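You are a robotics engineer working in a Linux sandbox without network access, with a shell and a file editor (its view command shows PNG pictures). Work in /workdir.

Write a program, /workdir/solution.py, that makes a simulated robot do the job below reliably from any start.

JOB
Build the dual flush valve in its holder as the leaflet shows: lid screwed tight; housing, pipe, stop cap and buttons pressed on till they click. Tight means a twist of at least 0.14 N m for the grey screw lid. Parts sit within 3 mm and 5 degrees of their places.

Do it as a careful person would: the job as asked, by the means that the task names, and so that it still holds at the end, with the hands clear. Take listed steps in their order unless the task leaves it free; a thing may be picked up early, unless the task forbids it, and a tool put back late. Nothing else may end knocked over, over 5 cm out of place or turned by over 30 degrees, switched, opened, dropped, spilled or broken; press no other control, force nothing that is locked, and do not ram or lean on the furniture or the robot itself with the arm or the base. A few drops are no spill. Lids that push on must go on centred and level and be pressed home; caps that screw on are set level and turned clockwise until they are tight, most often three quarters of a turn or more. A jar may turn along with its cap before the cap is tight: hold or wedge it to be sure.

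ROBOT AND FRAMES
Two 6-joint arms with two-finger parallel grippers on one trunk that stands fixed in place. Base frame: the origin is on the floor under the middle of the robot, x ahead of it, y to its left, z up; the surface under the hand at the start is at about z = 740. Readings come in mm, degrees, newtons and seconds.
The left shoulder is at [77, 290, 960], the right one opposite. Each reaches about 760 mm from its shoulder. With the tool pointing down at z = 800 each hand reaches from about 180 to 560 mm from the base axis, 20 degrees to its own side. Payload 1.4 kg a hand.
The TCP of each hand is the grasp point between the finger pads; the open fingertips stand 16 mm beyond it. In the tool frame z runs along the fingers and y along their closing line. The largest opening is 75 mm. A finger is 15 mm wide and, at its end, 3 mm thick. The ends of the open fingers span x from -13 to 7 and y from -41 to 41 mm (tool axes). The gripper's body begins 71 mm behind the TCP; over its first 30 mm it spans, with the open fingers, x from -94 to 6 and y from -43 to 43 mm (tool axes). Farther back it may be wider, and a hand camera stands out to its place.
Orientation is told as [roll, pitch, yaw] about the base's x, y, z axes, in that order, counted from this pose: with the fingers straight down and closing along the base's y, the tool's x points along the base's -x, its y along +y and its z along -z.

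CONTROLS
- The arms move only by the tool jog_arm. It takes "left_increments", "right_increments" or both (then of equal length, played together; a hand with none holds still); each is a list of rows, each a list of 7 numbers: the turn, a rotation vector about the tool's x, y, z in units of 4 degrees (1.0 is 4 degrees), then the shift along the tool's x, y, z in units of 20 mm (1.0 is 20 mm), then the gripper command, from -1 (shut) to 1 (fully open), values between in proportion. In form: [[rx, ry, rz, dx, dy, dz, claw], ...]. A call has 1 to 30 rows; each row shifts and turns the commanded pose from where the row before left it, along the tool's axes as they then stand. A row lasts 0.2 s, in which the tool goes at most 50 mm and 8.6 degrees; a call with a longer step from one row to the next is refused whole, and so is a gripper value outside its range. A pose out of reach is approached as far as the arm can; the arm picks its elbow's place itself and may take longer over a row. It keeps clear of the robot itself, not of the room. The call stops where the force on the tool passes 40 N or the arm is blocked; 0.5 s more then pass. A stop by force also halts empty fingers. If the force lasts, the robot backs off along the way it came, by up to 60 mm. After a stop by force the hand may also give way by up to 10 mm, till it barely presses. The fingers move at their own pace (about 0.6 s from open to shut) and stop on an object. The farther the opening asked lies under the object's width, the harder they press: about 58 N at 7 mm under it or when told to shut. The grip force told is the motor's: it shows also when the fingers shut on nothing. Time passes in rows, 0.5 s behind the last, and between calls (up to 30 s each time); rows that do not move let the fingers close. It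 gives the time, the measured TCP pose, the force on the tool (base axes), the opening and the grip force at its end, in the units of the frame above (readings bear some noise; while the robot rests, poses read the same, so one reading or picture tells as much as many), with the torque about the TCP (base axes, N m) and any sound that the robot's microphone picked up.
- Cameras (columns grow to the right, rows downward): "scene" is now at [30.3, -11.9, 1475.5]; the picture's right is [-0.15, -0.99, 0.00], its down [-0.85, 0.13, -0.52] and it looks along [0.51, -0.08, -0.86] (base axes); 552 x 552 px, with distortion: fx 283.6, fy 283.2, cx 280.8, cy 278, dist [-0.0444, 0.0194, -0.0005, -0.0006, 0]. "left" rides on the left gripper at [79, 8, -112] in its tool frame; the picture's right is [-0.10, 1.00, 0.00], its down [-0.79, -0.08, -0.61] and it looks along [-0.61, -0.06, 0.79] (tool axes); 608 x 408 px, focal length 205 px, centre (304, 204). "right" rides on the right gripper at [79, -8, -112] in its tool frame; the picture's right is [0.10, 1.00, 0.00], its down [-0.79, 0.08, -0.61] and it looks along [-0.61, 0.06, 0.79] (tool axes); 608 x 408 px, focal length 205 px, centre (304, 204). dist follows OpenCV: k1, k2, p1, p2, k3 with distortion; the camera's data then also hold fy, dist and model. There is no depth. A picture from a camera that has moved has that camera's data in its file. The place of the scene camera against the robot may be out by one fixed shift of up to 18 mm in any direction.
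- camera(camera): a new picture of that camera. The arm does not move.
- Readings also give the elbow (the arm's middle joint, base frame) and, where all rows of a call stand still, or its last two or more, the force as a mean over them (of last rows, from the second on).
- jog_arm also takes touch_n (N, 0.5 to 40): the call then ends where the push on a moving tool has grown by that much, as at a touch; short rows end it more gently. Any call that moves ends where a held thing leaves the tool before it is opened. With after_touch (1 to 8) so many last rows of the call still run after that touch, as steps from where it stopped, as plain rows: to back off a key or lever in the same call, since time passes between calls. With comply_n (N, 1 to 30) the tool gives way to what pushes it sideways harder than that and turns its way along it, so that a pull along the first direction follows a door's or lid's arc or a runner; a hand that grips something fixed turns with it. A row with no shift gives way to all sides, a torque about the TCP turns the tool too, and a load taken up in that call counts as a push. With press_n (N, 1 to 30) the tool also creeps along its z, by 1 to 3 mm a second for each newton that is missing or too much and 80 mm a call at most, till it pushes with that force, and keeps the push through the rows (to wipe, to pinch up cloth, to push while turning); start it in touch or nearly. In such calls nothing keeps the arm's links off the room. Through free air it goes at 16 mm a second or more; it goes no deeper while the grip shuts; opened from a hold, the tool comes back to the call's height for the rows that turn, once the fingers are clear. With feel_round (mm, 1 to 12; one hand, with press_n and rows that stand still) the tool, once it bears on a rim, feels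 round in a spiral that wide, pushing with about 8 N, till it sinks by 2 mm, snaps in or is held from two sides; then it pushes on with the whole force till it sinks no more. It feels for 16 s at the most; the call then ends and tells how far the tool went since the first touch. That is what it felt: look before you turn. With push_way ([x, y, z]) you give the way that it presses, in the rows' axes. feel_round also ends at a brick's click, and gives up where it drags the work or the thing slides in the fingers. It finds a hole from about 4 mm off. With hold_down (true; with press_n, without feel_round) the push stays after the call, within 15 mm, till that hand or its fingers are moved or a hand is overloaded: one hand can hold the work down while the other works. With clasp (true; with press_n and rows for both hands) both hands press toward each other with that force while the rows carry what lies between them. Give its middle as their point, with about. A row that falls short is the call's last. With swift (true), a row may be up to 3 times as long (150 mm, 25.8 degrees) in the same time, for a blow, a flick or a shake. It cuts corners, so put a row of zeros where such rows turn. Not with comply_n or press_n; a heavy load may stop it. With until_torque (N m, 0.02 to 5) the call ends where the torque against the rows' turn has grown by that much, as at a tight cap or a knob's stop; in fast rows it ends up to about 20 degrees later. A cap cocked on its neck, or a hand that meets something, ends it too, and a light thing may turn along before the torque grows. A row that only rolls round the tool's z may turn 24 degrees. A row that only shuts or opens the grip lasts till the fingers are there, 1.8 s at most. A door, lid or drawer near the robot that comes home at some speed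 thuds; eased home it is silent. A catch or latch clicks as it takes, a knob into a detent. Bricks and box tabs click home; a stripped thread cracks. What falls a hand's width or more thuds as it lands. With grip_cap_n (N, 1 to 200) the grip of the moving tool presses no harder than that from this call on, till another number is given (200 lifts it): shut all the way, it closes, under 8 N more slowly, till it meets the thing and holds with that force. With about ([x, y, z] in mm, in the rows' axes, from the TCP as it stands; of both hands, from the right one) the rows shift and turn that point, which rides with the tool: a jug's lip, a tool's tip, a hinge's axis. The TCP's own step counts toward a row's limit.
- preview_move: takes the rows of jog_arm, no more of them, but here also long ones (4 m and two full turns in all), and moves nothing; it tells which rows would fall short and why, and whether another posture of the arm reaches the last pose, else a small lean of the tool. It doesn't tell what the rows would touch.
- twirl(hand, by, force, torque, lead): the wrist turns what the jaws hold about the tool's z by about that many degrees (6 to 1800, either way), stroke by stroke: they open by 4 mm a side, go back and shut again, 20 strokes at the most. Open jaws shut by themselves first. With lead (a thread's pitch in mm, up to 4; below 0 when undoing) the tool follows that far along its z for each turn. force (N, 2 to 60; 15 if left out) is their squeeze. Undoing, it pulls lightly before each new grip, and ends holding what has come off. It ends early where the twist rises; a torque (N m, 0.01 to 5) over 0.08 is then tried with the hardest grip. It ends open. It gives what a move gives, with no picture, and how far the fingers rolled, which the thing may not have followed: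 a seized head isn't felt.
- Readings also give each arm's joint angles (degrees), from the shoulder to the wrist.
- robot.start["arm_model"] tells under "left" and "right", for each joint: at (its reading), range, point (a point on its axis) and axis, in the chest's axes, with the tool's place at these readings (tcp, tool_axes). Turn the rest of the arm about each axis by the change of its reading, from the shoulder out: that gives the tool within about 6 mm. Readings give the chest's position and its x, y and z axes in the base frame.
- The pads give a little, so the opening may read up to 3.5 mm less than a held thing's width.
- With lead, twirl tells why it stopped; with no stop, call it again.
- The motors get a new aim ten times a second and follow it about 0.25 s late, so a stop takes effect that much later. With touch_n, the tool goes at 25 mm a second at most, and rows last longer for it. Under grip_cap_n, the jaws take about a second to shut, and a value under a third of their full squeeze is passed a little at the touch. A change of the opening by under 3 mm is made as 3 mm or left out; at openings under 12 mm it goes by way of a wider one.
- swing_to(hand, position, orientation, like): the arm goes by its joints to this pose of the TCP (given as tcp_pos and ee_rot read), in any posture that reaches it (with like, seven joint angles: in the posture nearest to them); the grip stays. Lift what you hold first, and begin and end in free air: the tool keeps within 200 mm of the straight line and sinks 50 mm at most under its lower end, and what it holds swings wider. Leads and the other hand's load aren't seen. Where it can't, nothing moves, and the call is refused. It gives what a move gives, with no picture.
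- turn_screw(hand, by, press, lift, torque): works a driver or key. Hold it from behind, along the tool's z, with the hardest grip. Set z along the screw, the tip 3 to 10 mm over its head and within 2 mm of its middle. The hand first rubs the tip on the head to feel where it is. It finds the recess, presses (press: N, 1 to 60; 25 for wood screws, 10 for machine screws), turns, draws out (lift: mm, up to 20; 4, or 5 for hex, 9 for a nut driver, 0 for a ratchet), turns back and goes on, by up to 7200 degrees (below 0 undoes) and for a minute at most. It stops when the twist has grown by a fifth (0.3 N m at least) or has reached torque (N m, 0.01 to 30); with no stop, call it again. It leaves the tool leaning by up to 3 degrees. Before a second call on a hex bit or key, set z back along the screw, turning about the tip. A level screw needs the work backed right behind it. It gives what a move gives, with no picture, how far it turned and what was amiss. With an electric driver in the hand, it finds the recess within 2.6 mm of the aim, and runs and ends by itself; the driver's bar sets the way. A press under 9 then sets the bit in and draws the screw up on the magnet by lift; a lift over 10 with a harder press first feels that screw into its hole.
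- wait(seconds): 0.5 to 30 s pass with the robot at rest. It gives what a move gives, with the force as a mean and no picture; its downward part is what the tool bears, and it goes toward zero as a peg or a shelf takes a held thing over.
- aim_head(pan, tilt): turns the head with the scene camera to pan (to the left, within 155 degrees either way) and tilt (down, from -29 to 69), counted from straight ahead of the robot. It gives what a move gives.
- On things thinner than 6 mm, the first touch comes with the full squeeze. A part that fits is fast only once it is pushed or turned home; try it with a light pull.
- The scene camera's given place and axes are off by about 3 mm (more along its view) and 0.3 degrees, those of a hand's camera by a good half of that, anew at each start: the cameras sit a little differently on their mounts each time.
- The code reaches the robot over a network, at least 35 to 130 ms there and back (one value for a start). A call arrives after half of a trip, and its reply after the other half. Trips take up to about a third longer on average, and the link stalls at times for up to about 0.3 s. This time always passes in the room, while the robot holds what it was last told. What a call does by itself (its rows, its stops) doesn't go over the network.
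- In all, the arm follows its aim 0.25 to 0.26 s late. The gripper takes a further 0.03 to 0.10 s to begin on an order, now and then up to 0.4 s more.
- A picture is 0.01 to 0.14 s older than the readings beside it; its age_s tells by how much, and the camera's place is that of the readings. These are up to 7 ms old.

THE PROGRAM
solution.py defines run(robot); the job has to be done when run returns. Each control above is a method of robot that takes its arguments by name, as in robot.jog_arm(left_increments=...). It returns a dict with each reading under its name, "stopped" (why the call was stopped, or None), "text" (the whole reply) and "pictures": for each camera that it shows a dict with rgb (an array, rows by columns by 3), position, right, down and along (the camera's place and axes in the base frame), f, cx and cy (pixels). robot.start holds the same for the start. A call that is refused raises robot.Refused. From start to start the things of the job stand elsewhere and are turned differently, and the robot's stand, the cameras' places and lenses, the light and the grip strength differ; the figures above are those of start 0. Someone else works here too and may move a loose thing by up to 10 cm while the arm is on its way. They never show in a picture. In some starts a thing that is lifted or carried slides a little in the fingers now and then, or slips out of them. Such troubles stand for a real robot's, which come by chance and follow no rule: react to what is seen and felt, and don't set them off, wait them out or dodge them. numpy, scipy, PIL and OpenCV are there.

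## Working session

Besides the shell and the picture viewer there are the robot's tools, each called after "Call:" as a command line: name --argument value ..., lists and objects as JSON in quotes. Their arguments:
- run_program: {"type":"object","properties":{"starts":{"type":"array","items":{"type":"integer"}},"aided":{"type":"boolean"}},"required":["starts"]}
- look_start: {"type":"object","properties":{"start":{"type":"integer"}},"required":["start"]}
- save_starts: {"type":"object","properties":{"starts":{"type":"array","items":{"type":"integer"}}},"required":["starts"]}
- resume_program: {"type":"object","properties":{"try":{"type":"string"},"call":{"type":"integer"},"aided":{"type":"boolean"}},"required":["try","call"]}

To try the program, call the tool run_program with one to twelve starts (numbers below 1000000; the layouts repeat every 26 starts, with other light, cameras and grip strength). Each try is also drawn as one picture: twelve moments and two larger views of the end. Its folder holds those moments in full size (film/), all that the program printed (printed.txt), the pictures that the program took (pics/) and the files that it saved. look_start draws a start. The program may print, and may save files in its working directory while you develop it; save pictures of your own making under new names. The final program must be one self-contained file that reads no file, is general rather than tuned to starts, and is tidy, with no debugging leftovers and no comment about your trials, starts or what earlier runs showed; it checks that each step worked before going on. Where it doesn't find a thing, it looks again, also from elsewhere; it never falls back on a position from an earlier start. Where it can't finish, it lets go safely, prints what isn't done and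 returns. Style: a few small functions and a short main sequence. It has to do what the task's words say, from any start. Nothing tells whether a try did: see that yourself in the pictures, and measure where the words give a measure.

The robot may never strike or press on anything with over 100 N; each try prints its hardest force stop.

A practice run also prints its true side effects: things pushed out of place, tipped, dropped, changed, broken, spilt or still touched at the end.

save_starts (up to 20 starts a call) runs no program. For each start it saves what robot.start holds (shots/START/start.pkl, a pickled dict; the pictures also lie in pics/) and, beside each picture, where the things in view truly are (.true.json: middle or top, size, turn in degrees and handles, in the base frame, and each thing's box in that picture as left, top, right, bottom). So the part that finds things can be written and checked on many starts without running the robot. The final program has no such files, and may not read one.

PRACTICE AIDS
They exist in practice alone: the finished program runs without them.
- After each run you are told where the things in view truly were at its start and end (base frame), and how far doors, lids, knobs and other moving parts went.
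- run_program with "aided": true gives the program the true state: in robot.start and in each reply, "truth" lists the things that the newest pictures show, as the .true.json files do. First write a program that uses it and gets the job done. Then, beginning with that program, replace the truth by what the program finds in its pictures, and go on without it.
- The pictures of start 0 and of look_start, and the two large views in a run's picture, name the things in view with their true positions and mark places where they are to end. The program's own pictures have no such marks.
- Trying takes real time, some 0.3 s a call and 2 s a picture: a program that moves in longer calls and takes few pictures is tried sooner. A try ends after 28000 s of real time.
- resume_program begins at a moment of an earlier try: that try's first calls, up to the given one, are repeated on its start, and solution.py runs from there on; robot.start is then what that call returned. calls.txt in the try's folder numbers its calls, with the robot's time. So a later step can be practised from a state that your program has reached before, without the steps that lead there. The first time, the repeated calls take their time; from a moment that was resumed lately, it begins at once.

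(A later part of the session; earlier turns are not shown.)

```bash
cd /workdir && cat src/a_geometry.py src/b_parts.py src/c_kinematics.py
```

```text
"""Builds the dual flush valve in its holder, step by step as on the leaflet.

Units are mm, degrees and newtons; a pose is a 4x4 matrix. Models of the parts are fitted to the edges in the
hand cameras' pictures, and one Kalman filter keeps the parts' poses together with the arms' calibration.
"""
from contextlib import suppress
from dataclasses import dataclass
from functools import cached_property, lru_cache

import cv2
import numpy as np
from scipy.linalg import block_diag
from scipy.spatial import cKDTree
from scipy.spatial.transform import Rotation

TABLE = 740.0
UP = np.array([0.0, 0.0, 1.0])
RAD = np.pi / 180


class Trouble(Exception):
    """A step did not work as it should."""


# ---------------------------------------------------------------- poses

def length(v):
    return np.linalg.norm(v, axis=-1)


def unit(v):
    return v / np.maximum(length(v)[..., None], 1e-9)


def stack(*columns):
    return np.stack(np.broadcast_arrays(*columns), -1).astype(float)


def skew(v):
    return np.cross(np.eye(3), np.asarray(v, float)[..., None, :])


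def pose(turn=(0, 0, 0), shift=(0, 0, 0)):
    """Pose, or array of poses, from a rotation vector and a shift."""
    turn = np.radians(turn)
    angle, K = length(turn)[..., None, None], skew(unit(turn))
    T = np.zeros(np.broadcast_shapes(turn.shape, np.shape(shift))[:-1] + (4, 4))
    T[..., :3, :3] = np.eye(3) + np.sin(angle) * K + (1 - np.cos(angle)) * K @ K
    T[..., :3, 3], T[..., 3, 3] = shift, 1
    return T


def at(x=0.0, y=0.0, z=0.0, yaw=0.0):
    return pose(stack(0, 0, yaw), stack(x, y, z))


def pitched(angle):
    return pose(stack(0, angle, 0))


def turned(T, yaw, point):
    """T turned about the upright line through the point."""
    return at(*point, yaw) @ at(*-point) @ T


def inv(T):
    return np.linalg.inv(T)


def apply(T, points):
    shift = T[..., :3, 3] if points.ndim == 1 else T[..., None, :3, 3]
    return points @ T[..., :3, :3].swapaxes(-1, -2) + shift


def twist(T):
    """Rotation vector and shift of a pose, as six numbers."""
    return np.concatenate([Rotation.from_matrix(T[..., :3, :3]).as_rotvec(degrees=True), T[..., :3, 3]], -1)


def nudged(T, step):
    return T @ pose(step[..., :3], step[..., 3:])


def adjoint(T):
    """Matrix that tells a small twist of a frame as the twist of the frame T that is fixed to it."""
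    R = T[:3, :3].T
    return np.block([[R, np.zeros((3, 3))], [-RAD * R @ skew(T[:3, 3]), R]])


def between(a, b, step):
    """Poses on the straight way from a to b, about `step` mm or a third as many degrees apart."""
    move = twist(inv(a) @ b)
    count = int(max(length(move[3:]), 3 * length(move[:3])) / step) + 1
    return nudged(a, np.arange(1, count + 1)[:, None] / count * move)


def heading(v):
    return np.degrees(np.arctan2(v[..., 1], v[..., 0]))


def angle_between(a, b):
    return np.degrees(np.arccos(np.clip((unit(a) * unit(b)).sum(-1), -1, 1)))


def tilt_of(T):
    return angle_between(T[..., :3, 2], UP)


# ---------------------------------------------------------------- solids

def spaced(span, step=2.5):
    count = max(2, int(span / step + 0.6))
    return (np.arange(count)[:, None] + 0.5) / count


def edge_rows(points, along, face_a, face_b, bevel):
    """Edge samples as rows of point, tangent, the two faces' normals and the edge's radius."""
    return np.c_[np.hstack(np.broadcast_arrays(points, along, face_a, face_b)), np.full(len(points), bevel)]


def slab(z, dz, z0, z1):
    a, b = (z0 - z) / (dz + 1e-12), (z1 - z) / (dz + 1e-12)
    return np.maximum(np.minimum(a, b), 0), np.minimum(np.maximum(a, b), 1)


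class Round:
    """Upright cylinder, with a bore if `hole` is given."""

    def __init__(self, radius, z0, z1, hole=0.0, x=0.0, y=0.0, bevel=0.4):
        self.radius, self.z0, self.z1, self.hole, self.bevel = radius, z0, z1, hole, bevel
        self.centre = np.array([x, y, 0.0])

    def edges(self):
        rows = []
        for radius, side, bevel in ((self.radius, 1, self.bevel), (self.hole, -1, 0.4)):
            if radius > 0:
                a = 2 * np.pi * spaced(max(2 * np.pi * radius, 35))
                out = np.c_[np.cos(a), np.sin(a), 0 * a]
                for z, up in ((self.z0, -1), (self.z1, 1)):
                    core = self.centre + out * (radius - side * bevel) + UP * (z - up * bevel)
                    rows.append(edge_rows(core, np.cross(UP, out), side * out, up * UP, bevel))
        return np.vstack(rows)

    def limbs(self, eye):
        """The two lines where the wall turns away from the eye."""
        d = eye - self.centre
        middle, half = np.arctan2(d[1], d[0]), np.arccos(min(1, self.radius / max(length(d[:2]), 1e-6)))
        height = self.z1 - self.z0 - 2 * self.bevel
        if height < 3 or half == 0:
            return np.zeros((0, 13))
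        line = self.centre + UP * (self.z0 + self.bevel + height * spaced(height))
        outs = [np.array([np.cos(a), np.sin(a), 0]) for a in (middle - half, middle + half)]
        return np.vstack([edge_rows(line + out * self.radius, UP, out + unit(d), out - unit(d), 0) for out in outs])

    def hides(self, p, d, slack):
        """Which segments from p to p + d pass through the solid, shrunk by slack."""
        p = p - self.centre
        lo, hi = slab(p[:, 2], d[:, 2], self.z0 + slack, self.z1 - slack)
        a, b = (d[:, :2] ** 2).sum(1) + 1e-9, (p[:, :2] * d[:, :2]).sum(1)
        miss = (p[:, :2] ** 2).sum(1) - b * b / a
        half = np.sqrt(np.maximum((self.radius - slack) ** 2 - miss, 0) / a)
        lo, hi = np.maximum(lo, -b / a - half), np.minimum(hi, -b / a + half)
        if not self.hole:
            return lo < hi
        half = np.sqrt(np.maximum((self.hole + slack) ** 2 - miss, 0) / a)
        return (lo < hi) & ((lo < -b / a - half) | (hi > -b / a + half))

    def sideways(self, p):
        r = length((p - self.centre)[..., :2])
        return np.maximum(r - self.radius, self.hole - r if self.hole else -1e3)


class Prism:
    """Upright prism over a convex outline that is listed anticlockwise."""

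    def __init__(self, outline, z0, z1, bevel=0.4):
        self.corners = np.c_[np.array(outline, float), np.zeros(len(outline))]
        self.sides = np.roll(self.corners, -1, 0) - self.corners
        self.normals = unit(np.cross(self.sides, UP))
        self.offsets = (self.normals * self.corners).sum(1)
        self.z0, self.z1, self.bevel = z0, z1, bevel

    def edges(self):
        rows, b = [], self.bevel
        for corner, side, out, before in zip(self.corners, self.sides, self.normals, np.roll(self.normals, 1, 0)):
            line = corner + side * spaced(length(side)) - b * out
            rows += [edge_rows(line + UP * (z - up * b), unit(side), out, up * UP, b)
                     for z, up in ((self.z0, -1), (self.z1, 1))]
            if out @ before < 0.8:
                z = self.z0 + (self.z1 - self.z0) * spaced(self.z1 - self.z0)
                rows.append(edge_rows(corner - b * (out + before) / (1 + out @ before) + UP * z, UP, out, before, b))
        return np.vstack(rows)

    def limbs(self, eye):
        return np.zeros((0, 13))

    def hides(self, p, d, slack):
        lo, hi = slab(p[:, 2], d[:, 2], self.z0 + slack, self.z1 - slack)
        rate = d @ self.normals.T + 1e-12
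        cut = (self.offsets - slack - p @ self.normals.T) / rate
        return np.maximum(lo, np.where(rate < 0, cut, 0).max(1)) < np.minimum(hi, np.where(rate > 0, cut, 1).min(1))

    def sideways(self, p):
        return (p @ self.normals.T - self.offsets).max(-1)


def box(x0, x1, y0, y1, z0, z1, bevel=0.4, yaw=0):
    corners = np.array([(x0, y0, 0), (x1, y0, 0), (x1, y1, 0), (x0, y1, 0)], float)
    return Prism(apply(at(yaw=yaw), corners)[:, :2], z0, z1, bevel)


def segment(radius, chord, z0, z1):
    """The piece of a disc that lies beyond x = chord."""
    a = np.arccos(chord / radius) * np.linspace(-1, 1, 14)
    return Prism(radius * np.c_[np.cos(a), np.sin(a)], z0, z1)


class Shape:
    """A union of solids."""

    def __init__(self, *solids):
        self.solids = solids
        rows = np.vstack([s.edges() for s in solids])
        self.rows = rows[~self.seams(rows)]
        self.low, self.high = self.rows[:, :3].min(0) - 1, self.rows[:, :3].max(0) + 1
        self.middle = (self.low + self.high) / 2
        self.reach = length(self.rows[:, :3] - self.middle).max() + 1
        self.size = np.median(self.high - self.low) / 2

    def distance(self, p):
        return np.min([np.maximum(s.sideways(p), np.maximum(s.z0 - p[..., 2], p[..., 2] - s.z1))
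                       for s in self.solids], axis=0)

    def seams(self, rows):
        """Which edges don't show, as another solid carries a face on. Those with no bevel are painted, and do."""
        a, b, bevel = rows[:, 6:9], rows[:, 9:12], rows[:, 12:]
        corner = rows[:, :3] + bevel * (a + b)
        flush = [(self.distance(corner + 0.8 * on - 0.6 * out) < 0) & (self.distance(corner + 0.8 * on + 0.6 * out) > 0)
                 for on, out in ((a, b), (b, a))]
        return np.any(flush, axis=0) & (bevel[:, 0] > 0)

    @cached_property
    def cloud(self):
        """Points just under the surface, about 4 mm apart, in random order."""
        count = int(np.prod(self.high - self.low).clip(4e4, 3e5))
        points = np.random.default_rng(0).uniform(self.low, self.high, (count, 3))
        points = points[np.abs(self.distance(points) + 0.4) < 0.4]
        return points[np.sort(np.unique((points // 4).astype(int), axis=0, return_index=True)[1])]

    def hides(self, p, eye, slack=0.3):
        """Which points the shape hides from the eye."""
        d = eye - p
        t = np.clip(((self.middle - p) * d).sum(1) / (d * d).sum(1), 0, 1)
        near = np.flatnonzero(length(p + t[:, None] * d - self.middle) < self.reach - min(slack, 0))
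        hidden = np.zeros(len(p), bool)
        for solid in self.solids if len(near) else ():
            hidden[near] |= solid.hides(p[near], d[near], slack)
        return hidden

    def outline(self, eye):
        """Edge points seen from the eye, their normals across the line of sight, and which lie on the silhouette."""
        rows = np.vstack([self.rows] + [s.limbs(eye) for s in self.solids])
        p, along, a, b, bevel = rows[:, :3], rows[:, 3:6], rows[:, 6:9], rows[:, 9:12], rows[:, 12:]
        sight = unit(eye - p)
        facing = ((a * sight).sum(1) > 0).astype(int) + ((b * sight).sum(1) > 0)
        across = np.cross(along, sight)
        normal = unit(across) * np.sign((across * (a + b)).sum(1, keepdims=True) + 1e-9)
        p = p + bevel * np.where(facing[:, None] == 1, normal, unit(a + b))
        seen = (facing > 0) & (length(across) > 0.25)
        seen[seen] = ~self.hides((p + 0.6 * bevel * unit(a + b))[seen], eye)
        p, normal = p[seen], normal[seen]
        return p, normal, ~self.hides(2 * p - eye + 0.9 * normal, eye, 0)
# ---------------------------------------------------------------- the valve

@dataclass
class Grip:
    """The fingers close across the upright line through (x, 0), and reach down to z."""
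    z: float
    width: float
    x: float = 0.0
    yaws: tuple = None
    cost: float = 0.0


@dataclass(eq=False)
class Part:
    name: str
    colour: str
    shape: Shape
    symmetry: int = 0         # smallest turn after which it looks the same; 0 for a round part
    base: 'Part' = None       # what it is mounted on
    place: np.ndarray = None  # its pose on that base
    entry: float = 0.0        # height over its place at which it begins to fit
    snug: float = 0.0         # height over its place at which it meets its last tight fit
    release: tuple = (0,)     # heights over its place at which it may be let go
    clicks: bool = False
    grips: tuple = ()
    squeeze: float = 30.0


HOLDER = Part('holder', 'black', Shape(
    box(-80, 80, -50, 50, 0, 4.8, 1), Round(30.1, 4.8, 24.8, 20.3, bevel=0.8), box(-54.2, -39.9, -8, 8, 4.8, 25, 0.8),
    box(36.6, 56, -22.5, -14.6, 4.8, 35.6, 1), box(36.6, 56, 14.6, 22.5, 4.8, 35.6, 1),
    box(36.6, 56, -14.6, 14.6, 4.8, 24.8, 0.8),
    *[Round(3.9, 4.8, 6.2, x=x, y=y) for x in (-68, 68) for y in (-38, 38)]), 360)
SEAT = Part('valve seat', 'white', Shape(
    Round(19.9, 0, 17.1), Round(30.1, 17.1, 22), Round(26.1, 22, 29, bevel=1), Round(11.2, 29, 32, bevel=1),
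    Round(4.1, 32, 77, bevel=1.5), box(-55, -28, -8, 8, 17.5, 22), Round(6.1, 22, 57, x=-48),
    Round(3, 57, 115.6, x=-48, bevel=1.5), Round(14, 17.1, 36.4, 11.5, x=47), box(28, 35.5, -11, 11, 17.5, 22)),
    360, HOLDER, at(z=8.5), 16.3, 16.3, grips=(Grip(46, 8), Grip(58, 8, cost=0.5)))
WASHER = Part('seal washer', 'red', Shape(Round(22, 0, 4, 11.4, bevel=0.7)),
              0, SEAT, at(z=29), 48, 3, (5,), grips=(Grip(-3, 43), Grip(1.5, 43, cost=9)), squeeze=4)
TUBE = Part('lift tube', 'grey', Shape(Round(21.3, 0, 2.8), Round(9.9, 2.8, 96, bevel=2), Round(14.5, 23.5, 28.3)),
            0, SEAT, at(z=33), 44, 44, (0, 10, 20), grips=(Grip(45, 20), Grip(68, 20, cost=0.5)))
BLUE = Part('blue float', 'blue', Shape(Round(21.9, 0, 29.2, 10.4, bevel=1.8)),
            0, TUBE, at(z=28), 68, 68, (0, 20, 40), grips=(Grip(10, 44),))
RING = Part('ring weight', 'chrome', Shape(Round(17.1, 0, 8.9, 10.7, bevel=0.7)),
            0, TUBE, at(z=58), 38, 38, (0, 10, 20), grips=(Grip(2, 34),))
HOUSING = Part('housing', 'white', Shape(
    Round(28.6, 0, 16.2, 26.8), Round(28.6, 44, 97, 26.8), Round(28.6, 83.7, 89.7, 27.9, bevel=0),
    Round(28.6, 97, 100, 23.4), Round(24.9, 100, 113.7, 23.4),
    *[box(26.4, 28.2, -5.9, 5.9, 16.2, 44, 0.1, yaw) for yaw in (45, 135, 225, 315)]),
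    90, SEAT, at(z=22), 107, 7, (0,), True, (Grip(72, 57), Grip(52, 57, cost=0.5)), 60)
GREEN = Part('green float', 'green', Shape(Round(14.8, 0, 27.2, 3.2, bevel=1.6)),
             0, SEAT, at(x=-48, z=57), 59, 59, (0, 20, 40), grips=(Grip(11, 30),))
CAP = Part('stop cap', 'yellow', Shape(Round(8, 0, 13, bevel=1.5)),
           0, SEAT, at(x=-48, z=106.5), 9, 9, (0,), True, (Grip(3, 16),), 60)
PIPE = Part('overflow pipe', 'black', Shape(Round(10.5, 0, 119.7, 8.6, bevel=0.7)),
            0, SEAT, at(x=47, z=22.5), 14, 14, (0,), True, (Grip(75, 21), Grip(100, 21, cost=0.5)), 60)
LID = Part('screw lid', 'grey', Shape(
    Round(28.8, 0, 14.6), Round(28.1, 14.6, 17.9, 24.8),
    *[box(x - 3, x + 3, -6.8, 6.8, 14.6, 22.5) for x in (-8.9, 14.2)]),
    360, HOUSING, at(z=103.5), 10, 10, (6,), grips=(Grip(4, 57.5),))
SMALL = Part('small button', 'chrome', Shape(
    segment(23.9, 6.4, 7.7, 15.5), Round(1.9, 15, 15.55, x=14, bevel=0)),
    360, LID, at(z=14.6), 8, 8, (0,), True, (Grip(6.5, 17.5, 15.2, (90, 270)),), 60)
LARGE = Part('large button', 'chrome', Shape(
    segment(24, -3.1, 7.8, 15.6), Round(4.2, 15, 15.65, x=8.7, bevel=0)),
    360, LID, at(z=14.6, yaw=180), 8, 8, (0,), True, (Grip(6.5, 48, 0, (0, 180)), Grip(6.5, 27, 10.5, (90, 270))), 60)
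STEPS = [SEAT, WASHER, TUBE, BLUE, RING, HOUSING, GREEN, CAP, PIPE, LID, SMALL, LARGE]

PEG_BOARD = Shape(
    box(-27, 143, -32, 32, 0, 8), box(-14, 14, -14, 14, 8, 16), Round(5, 8, 34, x=57), Round(8, 8, 34, x=113))
# ---------------------------------------------------------------- arm and gripper

JOINT_AXES = np.eye(3)[[2, 1, 1, 1, 0, 2]]
LINKS = [np.eye(4), at(x=20), at(z=264) @ pitched(-90), at(245, 0, 60) @ pitched(-90), at(z=-74), np.eye(4)]
WRIST_TO_TOOL = at(-44, 0, -166.3) @ pitched(180)
LOWEST = np.array([-125, -86, 19, -87, -87, -117])
HIGHEST = np.array([125, 116, 160, 87, 87, 117])
STIFFNESS = np.array([80, 80, 80, 10, 10, 10]) * 1000 * RAD  # N mm for each degree
WIDEST = 75.0

# The gripper in slices along the tool's z: its least x, its greatest x and half its width or a finger's thickness.
SLICES, BACKS, FRONTS, THICKNESS = np.array([
    (-240, -80, -10, 34), (-180, -79, -11, 34), (-130, -77, -12, 34), (-86, -76, -12, 34), (-85, -92, 2, 46),
    (-72, -95, 7, 24), (-50, -96, 7, 23), (-42, -70, 7, 18), (-30, -51, 7, 13), (-10, -30, 6.5, 6.5), (0, -20, 6, 4.5),
    (16, -6, 4.5, 2.5)]).T
TRUNK = Shape(box(-100, 166, -442, 442, 700, 859), *[Round(70, 700, 1080, x=60, y=y) for y in (-300, 300)])
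CAMERA_BODY = np.array([86.0, 0.0, -121.0])
PAD = np.array([-2.0, 0.0, 10.0])  # the middle of the finger pads
FINGERTIP = np.array([(4.5, 0, 16), (-6, 0, 16), (-20, 0, 0)])


class FingerOutline:
    """The outline of the two fingers as their camera sees it: up the pad's far edge and down the finger's back."""

    CORNERS = np.array([(-44.3, 2.2, -28.2), (-19.3, 0.1, -3.2), (-5.3, -0.1, 12.8), (10.1, -0.6, 12.8),
                        (6.7, 5.4, -3.2), (7.2, 6.7, -13.2), (7.7, 14.4, -33.2), (7.7, 21.2, -49.2)])
    cloud = np.zeros((0, 3))

    def __init__(self, gap):
        finger = self.CORNERS + [0, gap / 2, 0]
        sides = [*zip(finger, finger[1:]), *zip(finger[1:] * [1, -1, 1], finger * [1, -1, 1])]
        self.rows = np.vstack([stack(*(a + (b - a) * spaced(length(b - a))).T, *(b - a)) for a, b in sides])

    def outline(self, eye):
        points, along = self.rows[:, :3], self.rows[:, 3:]
        return points, unit(np.cross(along, eye - points)), np.ones(len(points), bool)


def lifted(T, height):
    """A tool's pose drawn back upwards, but square to the fingers' closing line."""
    closing = T[..., :3, 1]
    return pose(shift=np.asarray(height)[..., None] * unit(UP - closing * closing[..., 2:])) @ T


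def joint_frames(q):
    """Poses of the six joints and of the tool, from the foot of the arm."""
    frames, T = [], np.eye(4)
    for i, link in enumerate(LINKS):
        T = T @ link @ pose(q[..., i, None] * JOINT_AXES[i])
        frames.append(T)
    return frames + [T @ WRIST_TO_TOOL]


def forward(q):
    return joint_frames(q)[-1]


def jacobian(q):
    """Twist of the tool, in its own axes, for a degree of each joint."""
    *frames, tool = joint_frames(q)
    return np.column_stack([adjoint(inv(T) @ tool)[:, :3] @ axis for T, axis in zip(frames, JOINT_AXES)])


def inverse(T):
    """Joint angles for tool poses. Beyond reach, the elbow's angle goes on falling by a degree for each mm."""
    wrist = T @ inv(WRIST_TO_TOOL)
    azimuth = heading(wrist[..., :3, 3])
    W = at(yaw=-azimuth) @ wrist
    pitch = np.arctan2(W[..., 0, 2], W[..., 2, 2])
    lean, roll = -np.arcsin(W[..., 1, 2].clip(-1, 1)), np.arctan2(W[..., 1, 0], W[..., 1, 1])
    r, z = W[..., 0, 3] - 20 + 74 * np.sin(pitch), W[..., 2, 3] + 74 * np.cos(pitch)
    span, upper, lower = np.hypot(r, z), 264, np.hypot(245, 60)
    bend = np.arccos(((span ** 2 - upper ** 2 - lower ** 2) / (2 * upper * lower)).clip(-1, 1))
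    shoulder = np.arctan2(r, z) - np.arctan2(lower * np.sin(bend), upper + lower * np.cos(bend))
    elbow = bend + np.arctan2(60, 245) - RAD * np.maximum(span - upper - lower, 0)
    return stack(azimuth, *np.degrees([shoulder, elbow, pitch + np.pi - shoulder - elbow, lean, roll]))


def leeway(q):
    """Degrees to the nearest joint limit; those of a nearly straight elbow count for less."""
    return np.minimum((q - LOWEST) / [1, 1, 3, 1, 1, 1], HIGHEST - q).min(-1)


def gripper_distance(p, gap):
    """Distance from the gripper, roughly, of points in the tool's frame."""
    x, y, z = p[..., 0], np.abs(p[..., 1]), p[..., 2]
    outer = np.interp(z, SLICES, THICKNESS + gap / 2 * (SLICES > -80))
    across = np.maximum(y - outer, np.minimum(gap / 2 - y, z + 57))
    along = np.maximum(x - np.interp(z, SLICES, FRONTS), 0.7 * (np.interp(z, SLICES, BACKS) - x))
    return np.maximum(np.maximum(across, along), np.maximum(z - 16, -240 - z))


def hand_distance(p, gap, side):
    """The same for the gripper together with its camera and the camera's stalk."""
    p = p - [0, 8 * side, 0]
    stalk = np.maximum(np.hypot(p[..., 1], p[..., 2] + 116) - 8, np.abs(p[..., 0] - 35) - 50)
    return np.minimum(gripper_distance(p + [0, 8 * side, 0], gap), np.minimum(stalk, length(p - CAMERA_BODY) - 19))


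def hand_corners(gap):
    """The hand's outermost points."""
    y = THICKNESS + gap / 2 * (SLICES > -80)
    corners = [stack(x, side * y, SLICES) for x in (BACKS, (BACKS + FRONTS) / 2, FRONTS) for side in (-1, 1)]
    return np.vstack(corners + [CAMERA_BODY + [(x, y, z) for x, z in ((2.5, 16.5), (17, -2.5)) for y in (-20, 20)]])
```

```bash
cd /workdir && cat src/d_filter.py src/e_arm.py
```

```text
# ---------------------------------------------------------------- estimation

class Frame:
    """A pose, and its twist for a change of the filter's state."""

    def __init__(self, T, J):
        self.T, self.J = T, J

    def __matmul__(self, other):
        return Frame(self.T @ other.T, adjoint(other.T) @ self.J + other.J)

    def inverse(self):
        return Frame(inv(self.T), -adjoint(inv(self.T)) @ self.J)


class Filter:
    """Kalman filter over the errors of its members' estimates."""

    def __init__(self):
        self.cov, self.members = np.zeros((0, 0)), []

    def join(self, member, sigmas):
        member.slots = slice(len(self.cov), len(self.cov) + len(sigmas))
        self.cov = block_diag(self.cov, np.diag(np.square(sigmas)))
        self.members.append(member)

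    def spread(self, frame):
        return frame.J @ self.cov @ frame.J.T

    def update(self, frame, info, pull, noise=0):
        """Takes in a measurement of the frame's twist: its information matrix, and that times the twist."""
        shared = self.cov @ frame.J.T
        gain = shared @ inv(np.eye(6) + info @ (frame.J @ shared + noise))
        self.cov = self.cov - gain @ info @ shared.T
        self.cov = (self.cov + self.cov.T) / 2
        for member in self.members:
            member.nudge(gain[member.slots] @ pull)

    def expect(self, frame, T, sigmas):
        """Takes in that the frame is known to lie at T."""
        info = np.diag(1 / np.square(sigmas))
        self.update(frame, info, info @ twist(inv(frame.T) @ T))

    def redefine(self, slots, J, noise):
        """Some slots become a linear function of the state, plus noise."""
        F = np.eye(len(self.cov))
        F[slots] = J
        self.cov = F @ self.cov @ F.T
        self.cov[slots, slots] += noise


class Link:
    """A pose that the filter estimates."""

    def __init__(self, kalman, T, sigmas):
        self.kalman, self.local = kalman, T
        kalman.join(self, sigmas)

    def nudge(self, step):
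        if self.local is not None:
            self.local = nudged(self.local, step)

    def own(self):
        return Frame(self.local, np.eye(len(self.kalman.cov))[self.slots])


class Body(Link):
    """What is believed about a part: where it is, and which arm holds it."""

    def __init__(self, kalman, part):
        super().__init__(kalman, None, np.zeros(6))
        self.part, self.shape = part, part.shape
        self.arm, self.mounted, self.clicked, self.score = None, False, False, 0.0
        self.lost_at, self.last_rest, self.bad_views = None, None, []
        self.roughness = np.diag(np.square([8 / self.shape.reach] * 3 + [0.15] * 3))  # of any fit to a picture

    @property
    def known(self):
        return self.local is not None

    @property
    def T(self):
        return self.arm.tool @ self.local if self.arm else self.local

    @property
    def centre(self):
        return apply(self.T, self.shape.middle)

    def frame(self):
        return self.arm.frame() @ self.own() if self.arm else self.own()

    def noise(self, T, sigmas):
        """Covariance of the twist at T, for errors about the part's middle or, if it is held, about the pads."""
        A = adjoint(inv(self.arm.pads if self.arm else at(*apply(T, self.shape.middle))) @ T)
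        return A @ np.diag(np.square(sigmas)) @ A.T

    def put(self, T, sigmas):
        self.local, self.arm = T, None
        self.kalman.redefine(self.slots, 0, self.noise(T, sigmas))

    def loosen(self, sigmas):
        self.kalman.cov[self.slots, self.slots] += self.noise(self.T, sigmas)

    def move(self, T, sigmas):
        """The part is found to be at T, this far from where it was believed to be."""
        frame = self.own() @ Frame(inv(self.T) @ T, 0)
        self.local = frame.T
        self.kalman.redefine(self.slots, frame.J, self.noise(T, sigmas))

    def hand_to(self, arm):
        """From now on the part moves with this arm, or with none."""
        frame = arm.frame().inverse() @ self.frame() if arm else self.frame()
        self.local, self.arm = frame.T, arm
        self.kalman.redefine(self.slots, frame.J, 0)

    def forget(self):
        self.lost_at = self.T
        self.local, self.arm, self.mounted, self.score = None, None, False, 0.0
# ---------------------------------------------------------------- moving an arm

ROW_UNITS = np.array([4, 4, 4, 20, 20, 20])
FRICTION = np.array([0.3, 1.35, 0.6, 0.55, 0.55, 0.55])  # degrees by which a moving joint trails its command
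LEANS = stack(*np.meshgrid(*[np.linspace(-2.4, 2.4, 5)] * 3)).reshape(-1, 3)


def camera_pose(shot):
    axes = np.column_stack([shot['right'], shot['down'], shot['along']])
    return pose(Rotation.from_matrix(axes).as_rotvec(degrees=True), shot['position'])


def joint_line(a, b, step):
    """Joint angles from a to b, with the tool going about `step` mm from one to the next."""
    tools = forward(np.linspace(a, b, 9))
    moves = twist(inv(tools[:-1]) @ tools[1:])
    count = int(8 * np.maximum(length(moves[:, 3:]), 5.5 * length(moves[:, :3])).max() / step) + 1
    return np.linspace(a, b, count + 1)[1:]


class Arm:
    """One arm: its calibration, and moves that make up for the friction in its soft joints."""

    PLAY = 0.12  # how far a joint's true angle strays from the calibrated one

    def __init__(self, robot, kalman, name):
        self.robot, self.kalman, self.name = robot, kalman, name
        self.side = 1 if name == 'left' else -1
        self.nominal = at(60, 300 * self.side, 960)
        self.heard = ''  # the replies, with their sounds, since the fingers last took hold of something
        self.read(robot.start)
        self.aim, self.command, self.seen_at = self.q, forward(self.q), self.q
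        self.opening, self.load, self.load_gap = WIDEST, None, 0
        self.way, self.sag = np.zeros(6), np.array([0, -0.2, -0.15, 0, 0, 0])
        self.foot = Link(kalman, self.nominal, [0.5] * 3 + [8] * 3)
        mount = inv(self.foot.local @ forward(self.q)) @ camera_pose(robot.start['pictures'][name])
        self.mount = Link(kalman, mount, [0.2, 0.2, 0.2, 1, 1, 2])
        self.errors = np.zeros((5, 6))
        kalman.join(self, np.r_[[1, 1, 1, 3, 2, 2], np.repeat([1, 0.7, 0.15, self.PLAY], 6)])

    def read(self, reply):
        """Takes the joint angles, refined by the finer reading of the tool's position."""
        a = reply[self.name + '_joint angles']
        q = np.array([-self.side * a[0], a[1], a[3], a[4], self.side * (a[5] - 90), self.side * a[6]])
        miss = apply(inv(self.nominal @ forward(q)), np.array(reply[self.name + '_tcp_pos']))
        self.q = q + np.linalg.pinv(jacobian(q)[3:], 0.05) @ miss
        self.gap, self.torque = reply[self.name + '_finger_gap'], reply[self.name + '_torque'][2]
        self.heard += reply['text']

    def causes(self, q):
        """What each joint's error is proportional to: offset, gravity, gearing, backlash and chance."""
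        upper, lower, hand = (np.radians(np.cumsum(q[..., 1:4], -1) - [0, 104, 180])[..., i] for i in range(3))
        wrist = -0.12 * np.sin(hand)
        elbow = wrist + 0.25 * np.cos(lower)
        gravity = stack(0, elbow + 0.45 * np.sin(upper), elbow, wrist, 0, 0)
        return stack(1, gravity, np.radians(q - [0, 40, 70, 60, 0, 0]), self.way, 1)

    def error(self, q):
        return (self.causes(q) * self.errors.T).sum(-1)

    def nudge(self, step):
        self.errors = self.errors + step.reshape(5, 6)

    def tool_at(self, q):
        return self.foot.local @ forward(q + self.error(q))

    def joints_for(self, T):
        """What the joints read when the tool truly is at T."""
        q = inverse(inv(self.foot.local) @ T)
        return q - self.error(q - self.errors[0])

    @property
    def tool(self):
        return self.tool_at(self.q)

    @property
    def pads(self):
        """A frame between the finger pads, with y along their closing line and x level."""
        T = self.tool @ pose(shift=PAD)
        return T @ pitched(np.degrees(np.arctan2(T[2, 0], T[2, 2])))

    def frame(self):
        q = self.q + self.error(self.q)
        J = np.zeros((6, len(self.kalman.cov)))
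        J[:, self.slots] = np.hstack([jacobian(q) * cause for cause in self.causes(self.q).T])
        return self.foot.own() @ Frame(forward(q), J)

    def camera(self):
        return self.frame() @ self.mount.own()

    def refresh(self):
        """The chance errors are drawn anew as far as the arm has moved."""
        keep = np.exp(-np.abs(self.q - self.seen_at).max() / 3 - 0.05)
        slots = slice(self.slots.stop - 6, self.slots.stop)
        self.kalman.redefine(slots, keep * np.eye(len(self.kalman.cov))[slots],
                             (1 - keep ** 2) * self.PLAY ** 2 * np.eye(6))
        self.errors[-1] *= keep
        self.seen_at = self.q

    def row(self, aim):
        """The next row, which takes the commanded pose to these joint angles."""
        step = (twist(inv(self.command) @ forward(aim)) / ROW_UNITS).round(2)
        self.aim, self.command = aim, nudged(self.command, step * ROW_UNITS)
        return [*step.tolist(), 2 * self.opening / WIDEST - 1]

    def send(self, aims, rest=0, **options):
        """Plays commanded joint angles, one for each row."""
        aims = np.clip(aims, LOWEST - [0, 1, 4, 0.5, 0.5, 0.5], HIGHEST + 0.5)
        rows = [self.row(q) for aim in [*aims] + [aims[-1]] * rest for q in joint_line(self.aim, aim, 44)]
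        short = False
        for first in range(0, len(rows), 30):
            reply = self.robot.jog_arm(**{self.name + '_increments': rows[first:first + 30]}, **options)
            self.read(reply)
            short |= 'out of reach' in reply['text']
            if self.load and self.load.part.clicks and ('snap' in self.heard or 'click' in self.heard):
                self.load.clicked = True
            if reply['stopped']:
                self.resume()
                raise Trouble(reply['stopped'])
        if short:
            self.resume()

    def resume(self):
        """Where the commanded pose is unknown, as after a stop, sets it to where the tool is."""
        self.aim, self.command = self.q, forward(self.q)
        T = self.nominal @ self.command
        angles = Rotation.from_matrix((T @ pitched(180))[:3, :3]).as_euler('xyz', degrees=True)
        with suppress(self.robot.Refused):
            self.read(self.robot.swing_to(hand=self.name, position=T[:3, 3].tolist(), orientation=angles.tolist()))

    def follow(self, path, rest=1, push=0, **options):
        """Takes the joints through the path, each led by its friction; `push` adds to the commanded angles."""
        last, aims = self.q, []
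        for q in path:
            moves = np.abs(q - last) > 0.4 * FRICTION.clip(0, 0.6)
            self.way, last = np.where(moves, np.sign(q - last), self.way), np.where(moves, q, last)
            aims.append(q + self.sag + FRICTION * self.way)
        self.send(np.array(aims) + push, rest, **options)

    def slide(self, T, step=8, **options):
        """Goes straight to T."""
        self.follow(self.joints_for(between(self.tool, T, step)), **options)

    def land(self, T, tip, height=16):
        """Backs off and comes straight down to T with the point `tip`, leaning so that no joint stands still."""
        q = self.joints_for(T)
        over = self.joints_for(lifted(T, height) @ pose(shift=tip) @ pose(LEANS) @ pose(shift=-tip))
        merit = (np.abs(over - q) / [1, 1.5, 1.5, 1.5, 1.5, 1.5]).clip(0, 1) + 0.2 * (np.sign(q - over) == self.way)
        over = over[np.argmax(merit.sum(1) - 0.15 * length(LEANS) + leeway(over).clip(None, 0))]
        back = np.linspace(self.q, over, 3) + 0.7 * FRICTION * np.sign(over - self.q)
        self.way = np.sign(q - over)
        self.send(np.vstack([back, np.linspace(over, q, 6) + FRICTION * self.way]) + self.sag, rest=1)

    def is_at(self, T, tip, within, way=UP):
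        """Whether `tip` is that near to its place at T: beside the line along `way`, and in height."""
        miss = apply(self.tool, tip) - apply(T, tip)
        return length(miss - miss[2] * way) < within[0] and abs(miss[2]) < within[1]

    def settle(self, T, tip, within=(1.5, 1.5), way=UP):
        """Lands at T, again and again with a corrected aim, until `tip` is near enough."""
        for turn in range(9):
            self.land(T, tip)
            gain = np.clip(length(apply(self.tool, tip) - apply(T, tip)) / 3, 0.3, 0.8)
            self.sag = (self.sag + gain * (self.joints_for(T) - self.q)).clip(-3, 3)
            if self.is_at(T, tip, np.multiply(within, 1 + turn / 8), way):
                break

    def rates(self, tip):
        """How the point `tip` moves for a degree of each joint."""
        return self.tool[:3, :3] @ (adjoint(pose(shift=tip)) @ jacobian(self.q))[3:]

    def dip(self, tip, depth):
        """Lowers the tool by the shoulder alone. Friction holds the other joints exactly where they are."""
        aim = self.aim - 0.7 * FRICTION * self.way
        aim[1] = self.aim[1] + FRICTION[1] * (1 - self.way[1]) - depth / self.rates(tip)[2, 1]
        self.way[1] = 1
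        self.send(np.linspace(self.aim, aim, 3)[1:], rest=1)

    def thrust(self, force, tip):
        """What has to be added to the commanded angles for the point `tip` to push with this force."""
        return force @ self.rates(tip) / RAD / STIFFNESS

    def fingers(self, opening, squeeze=30):
        self.opening = min(opening, WIDEST)
        self.send([self.aim], rest=1, grip_cap_n=squeeze)
```

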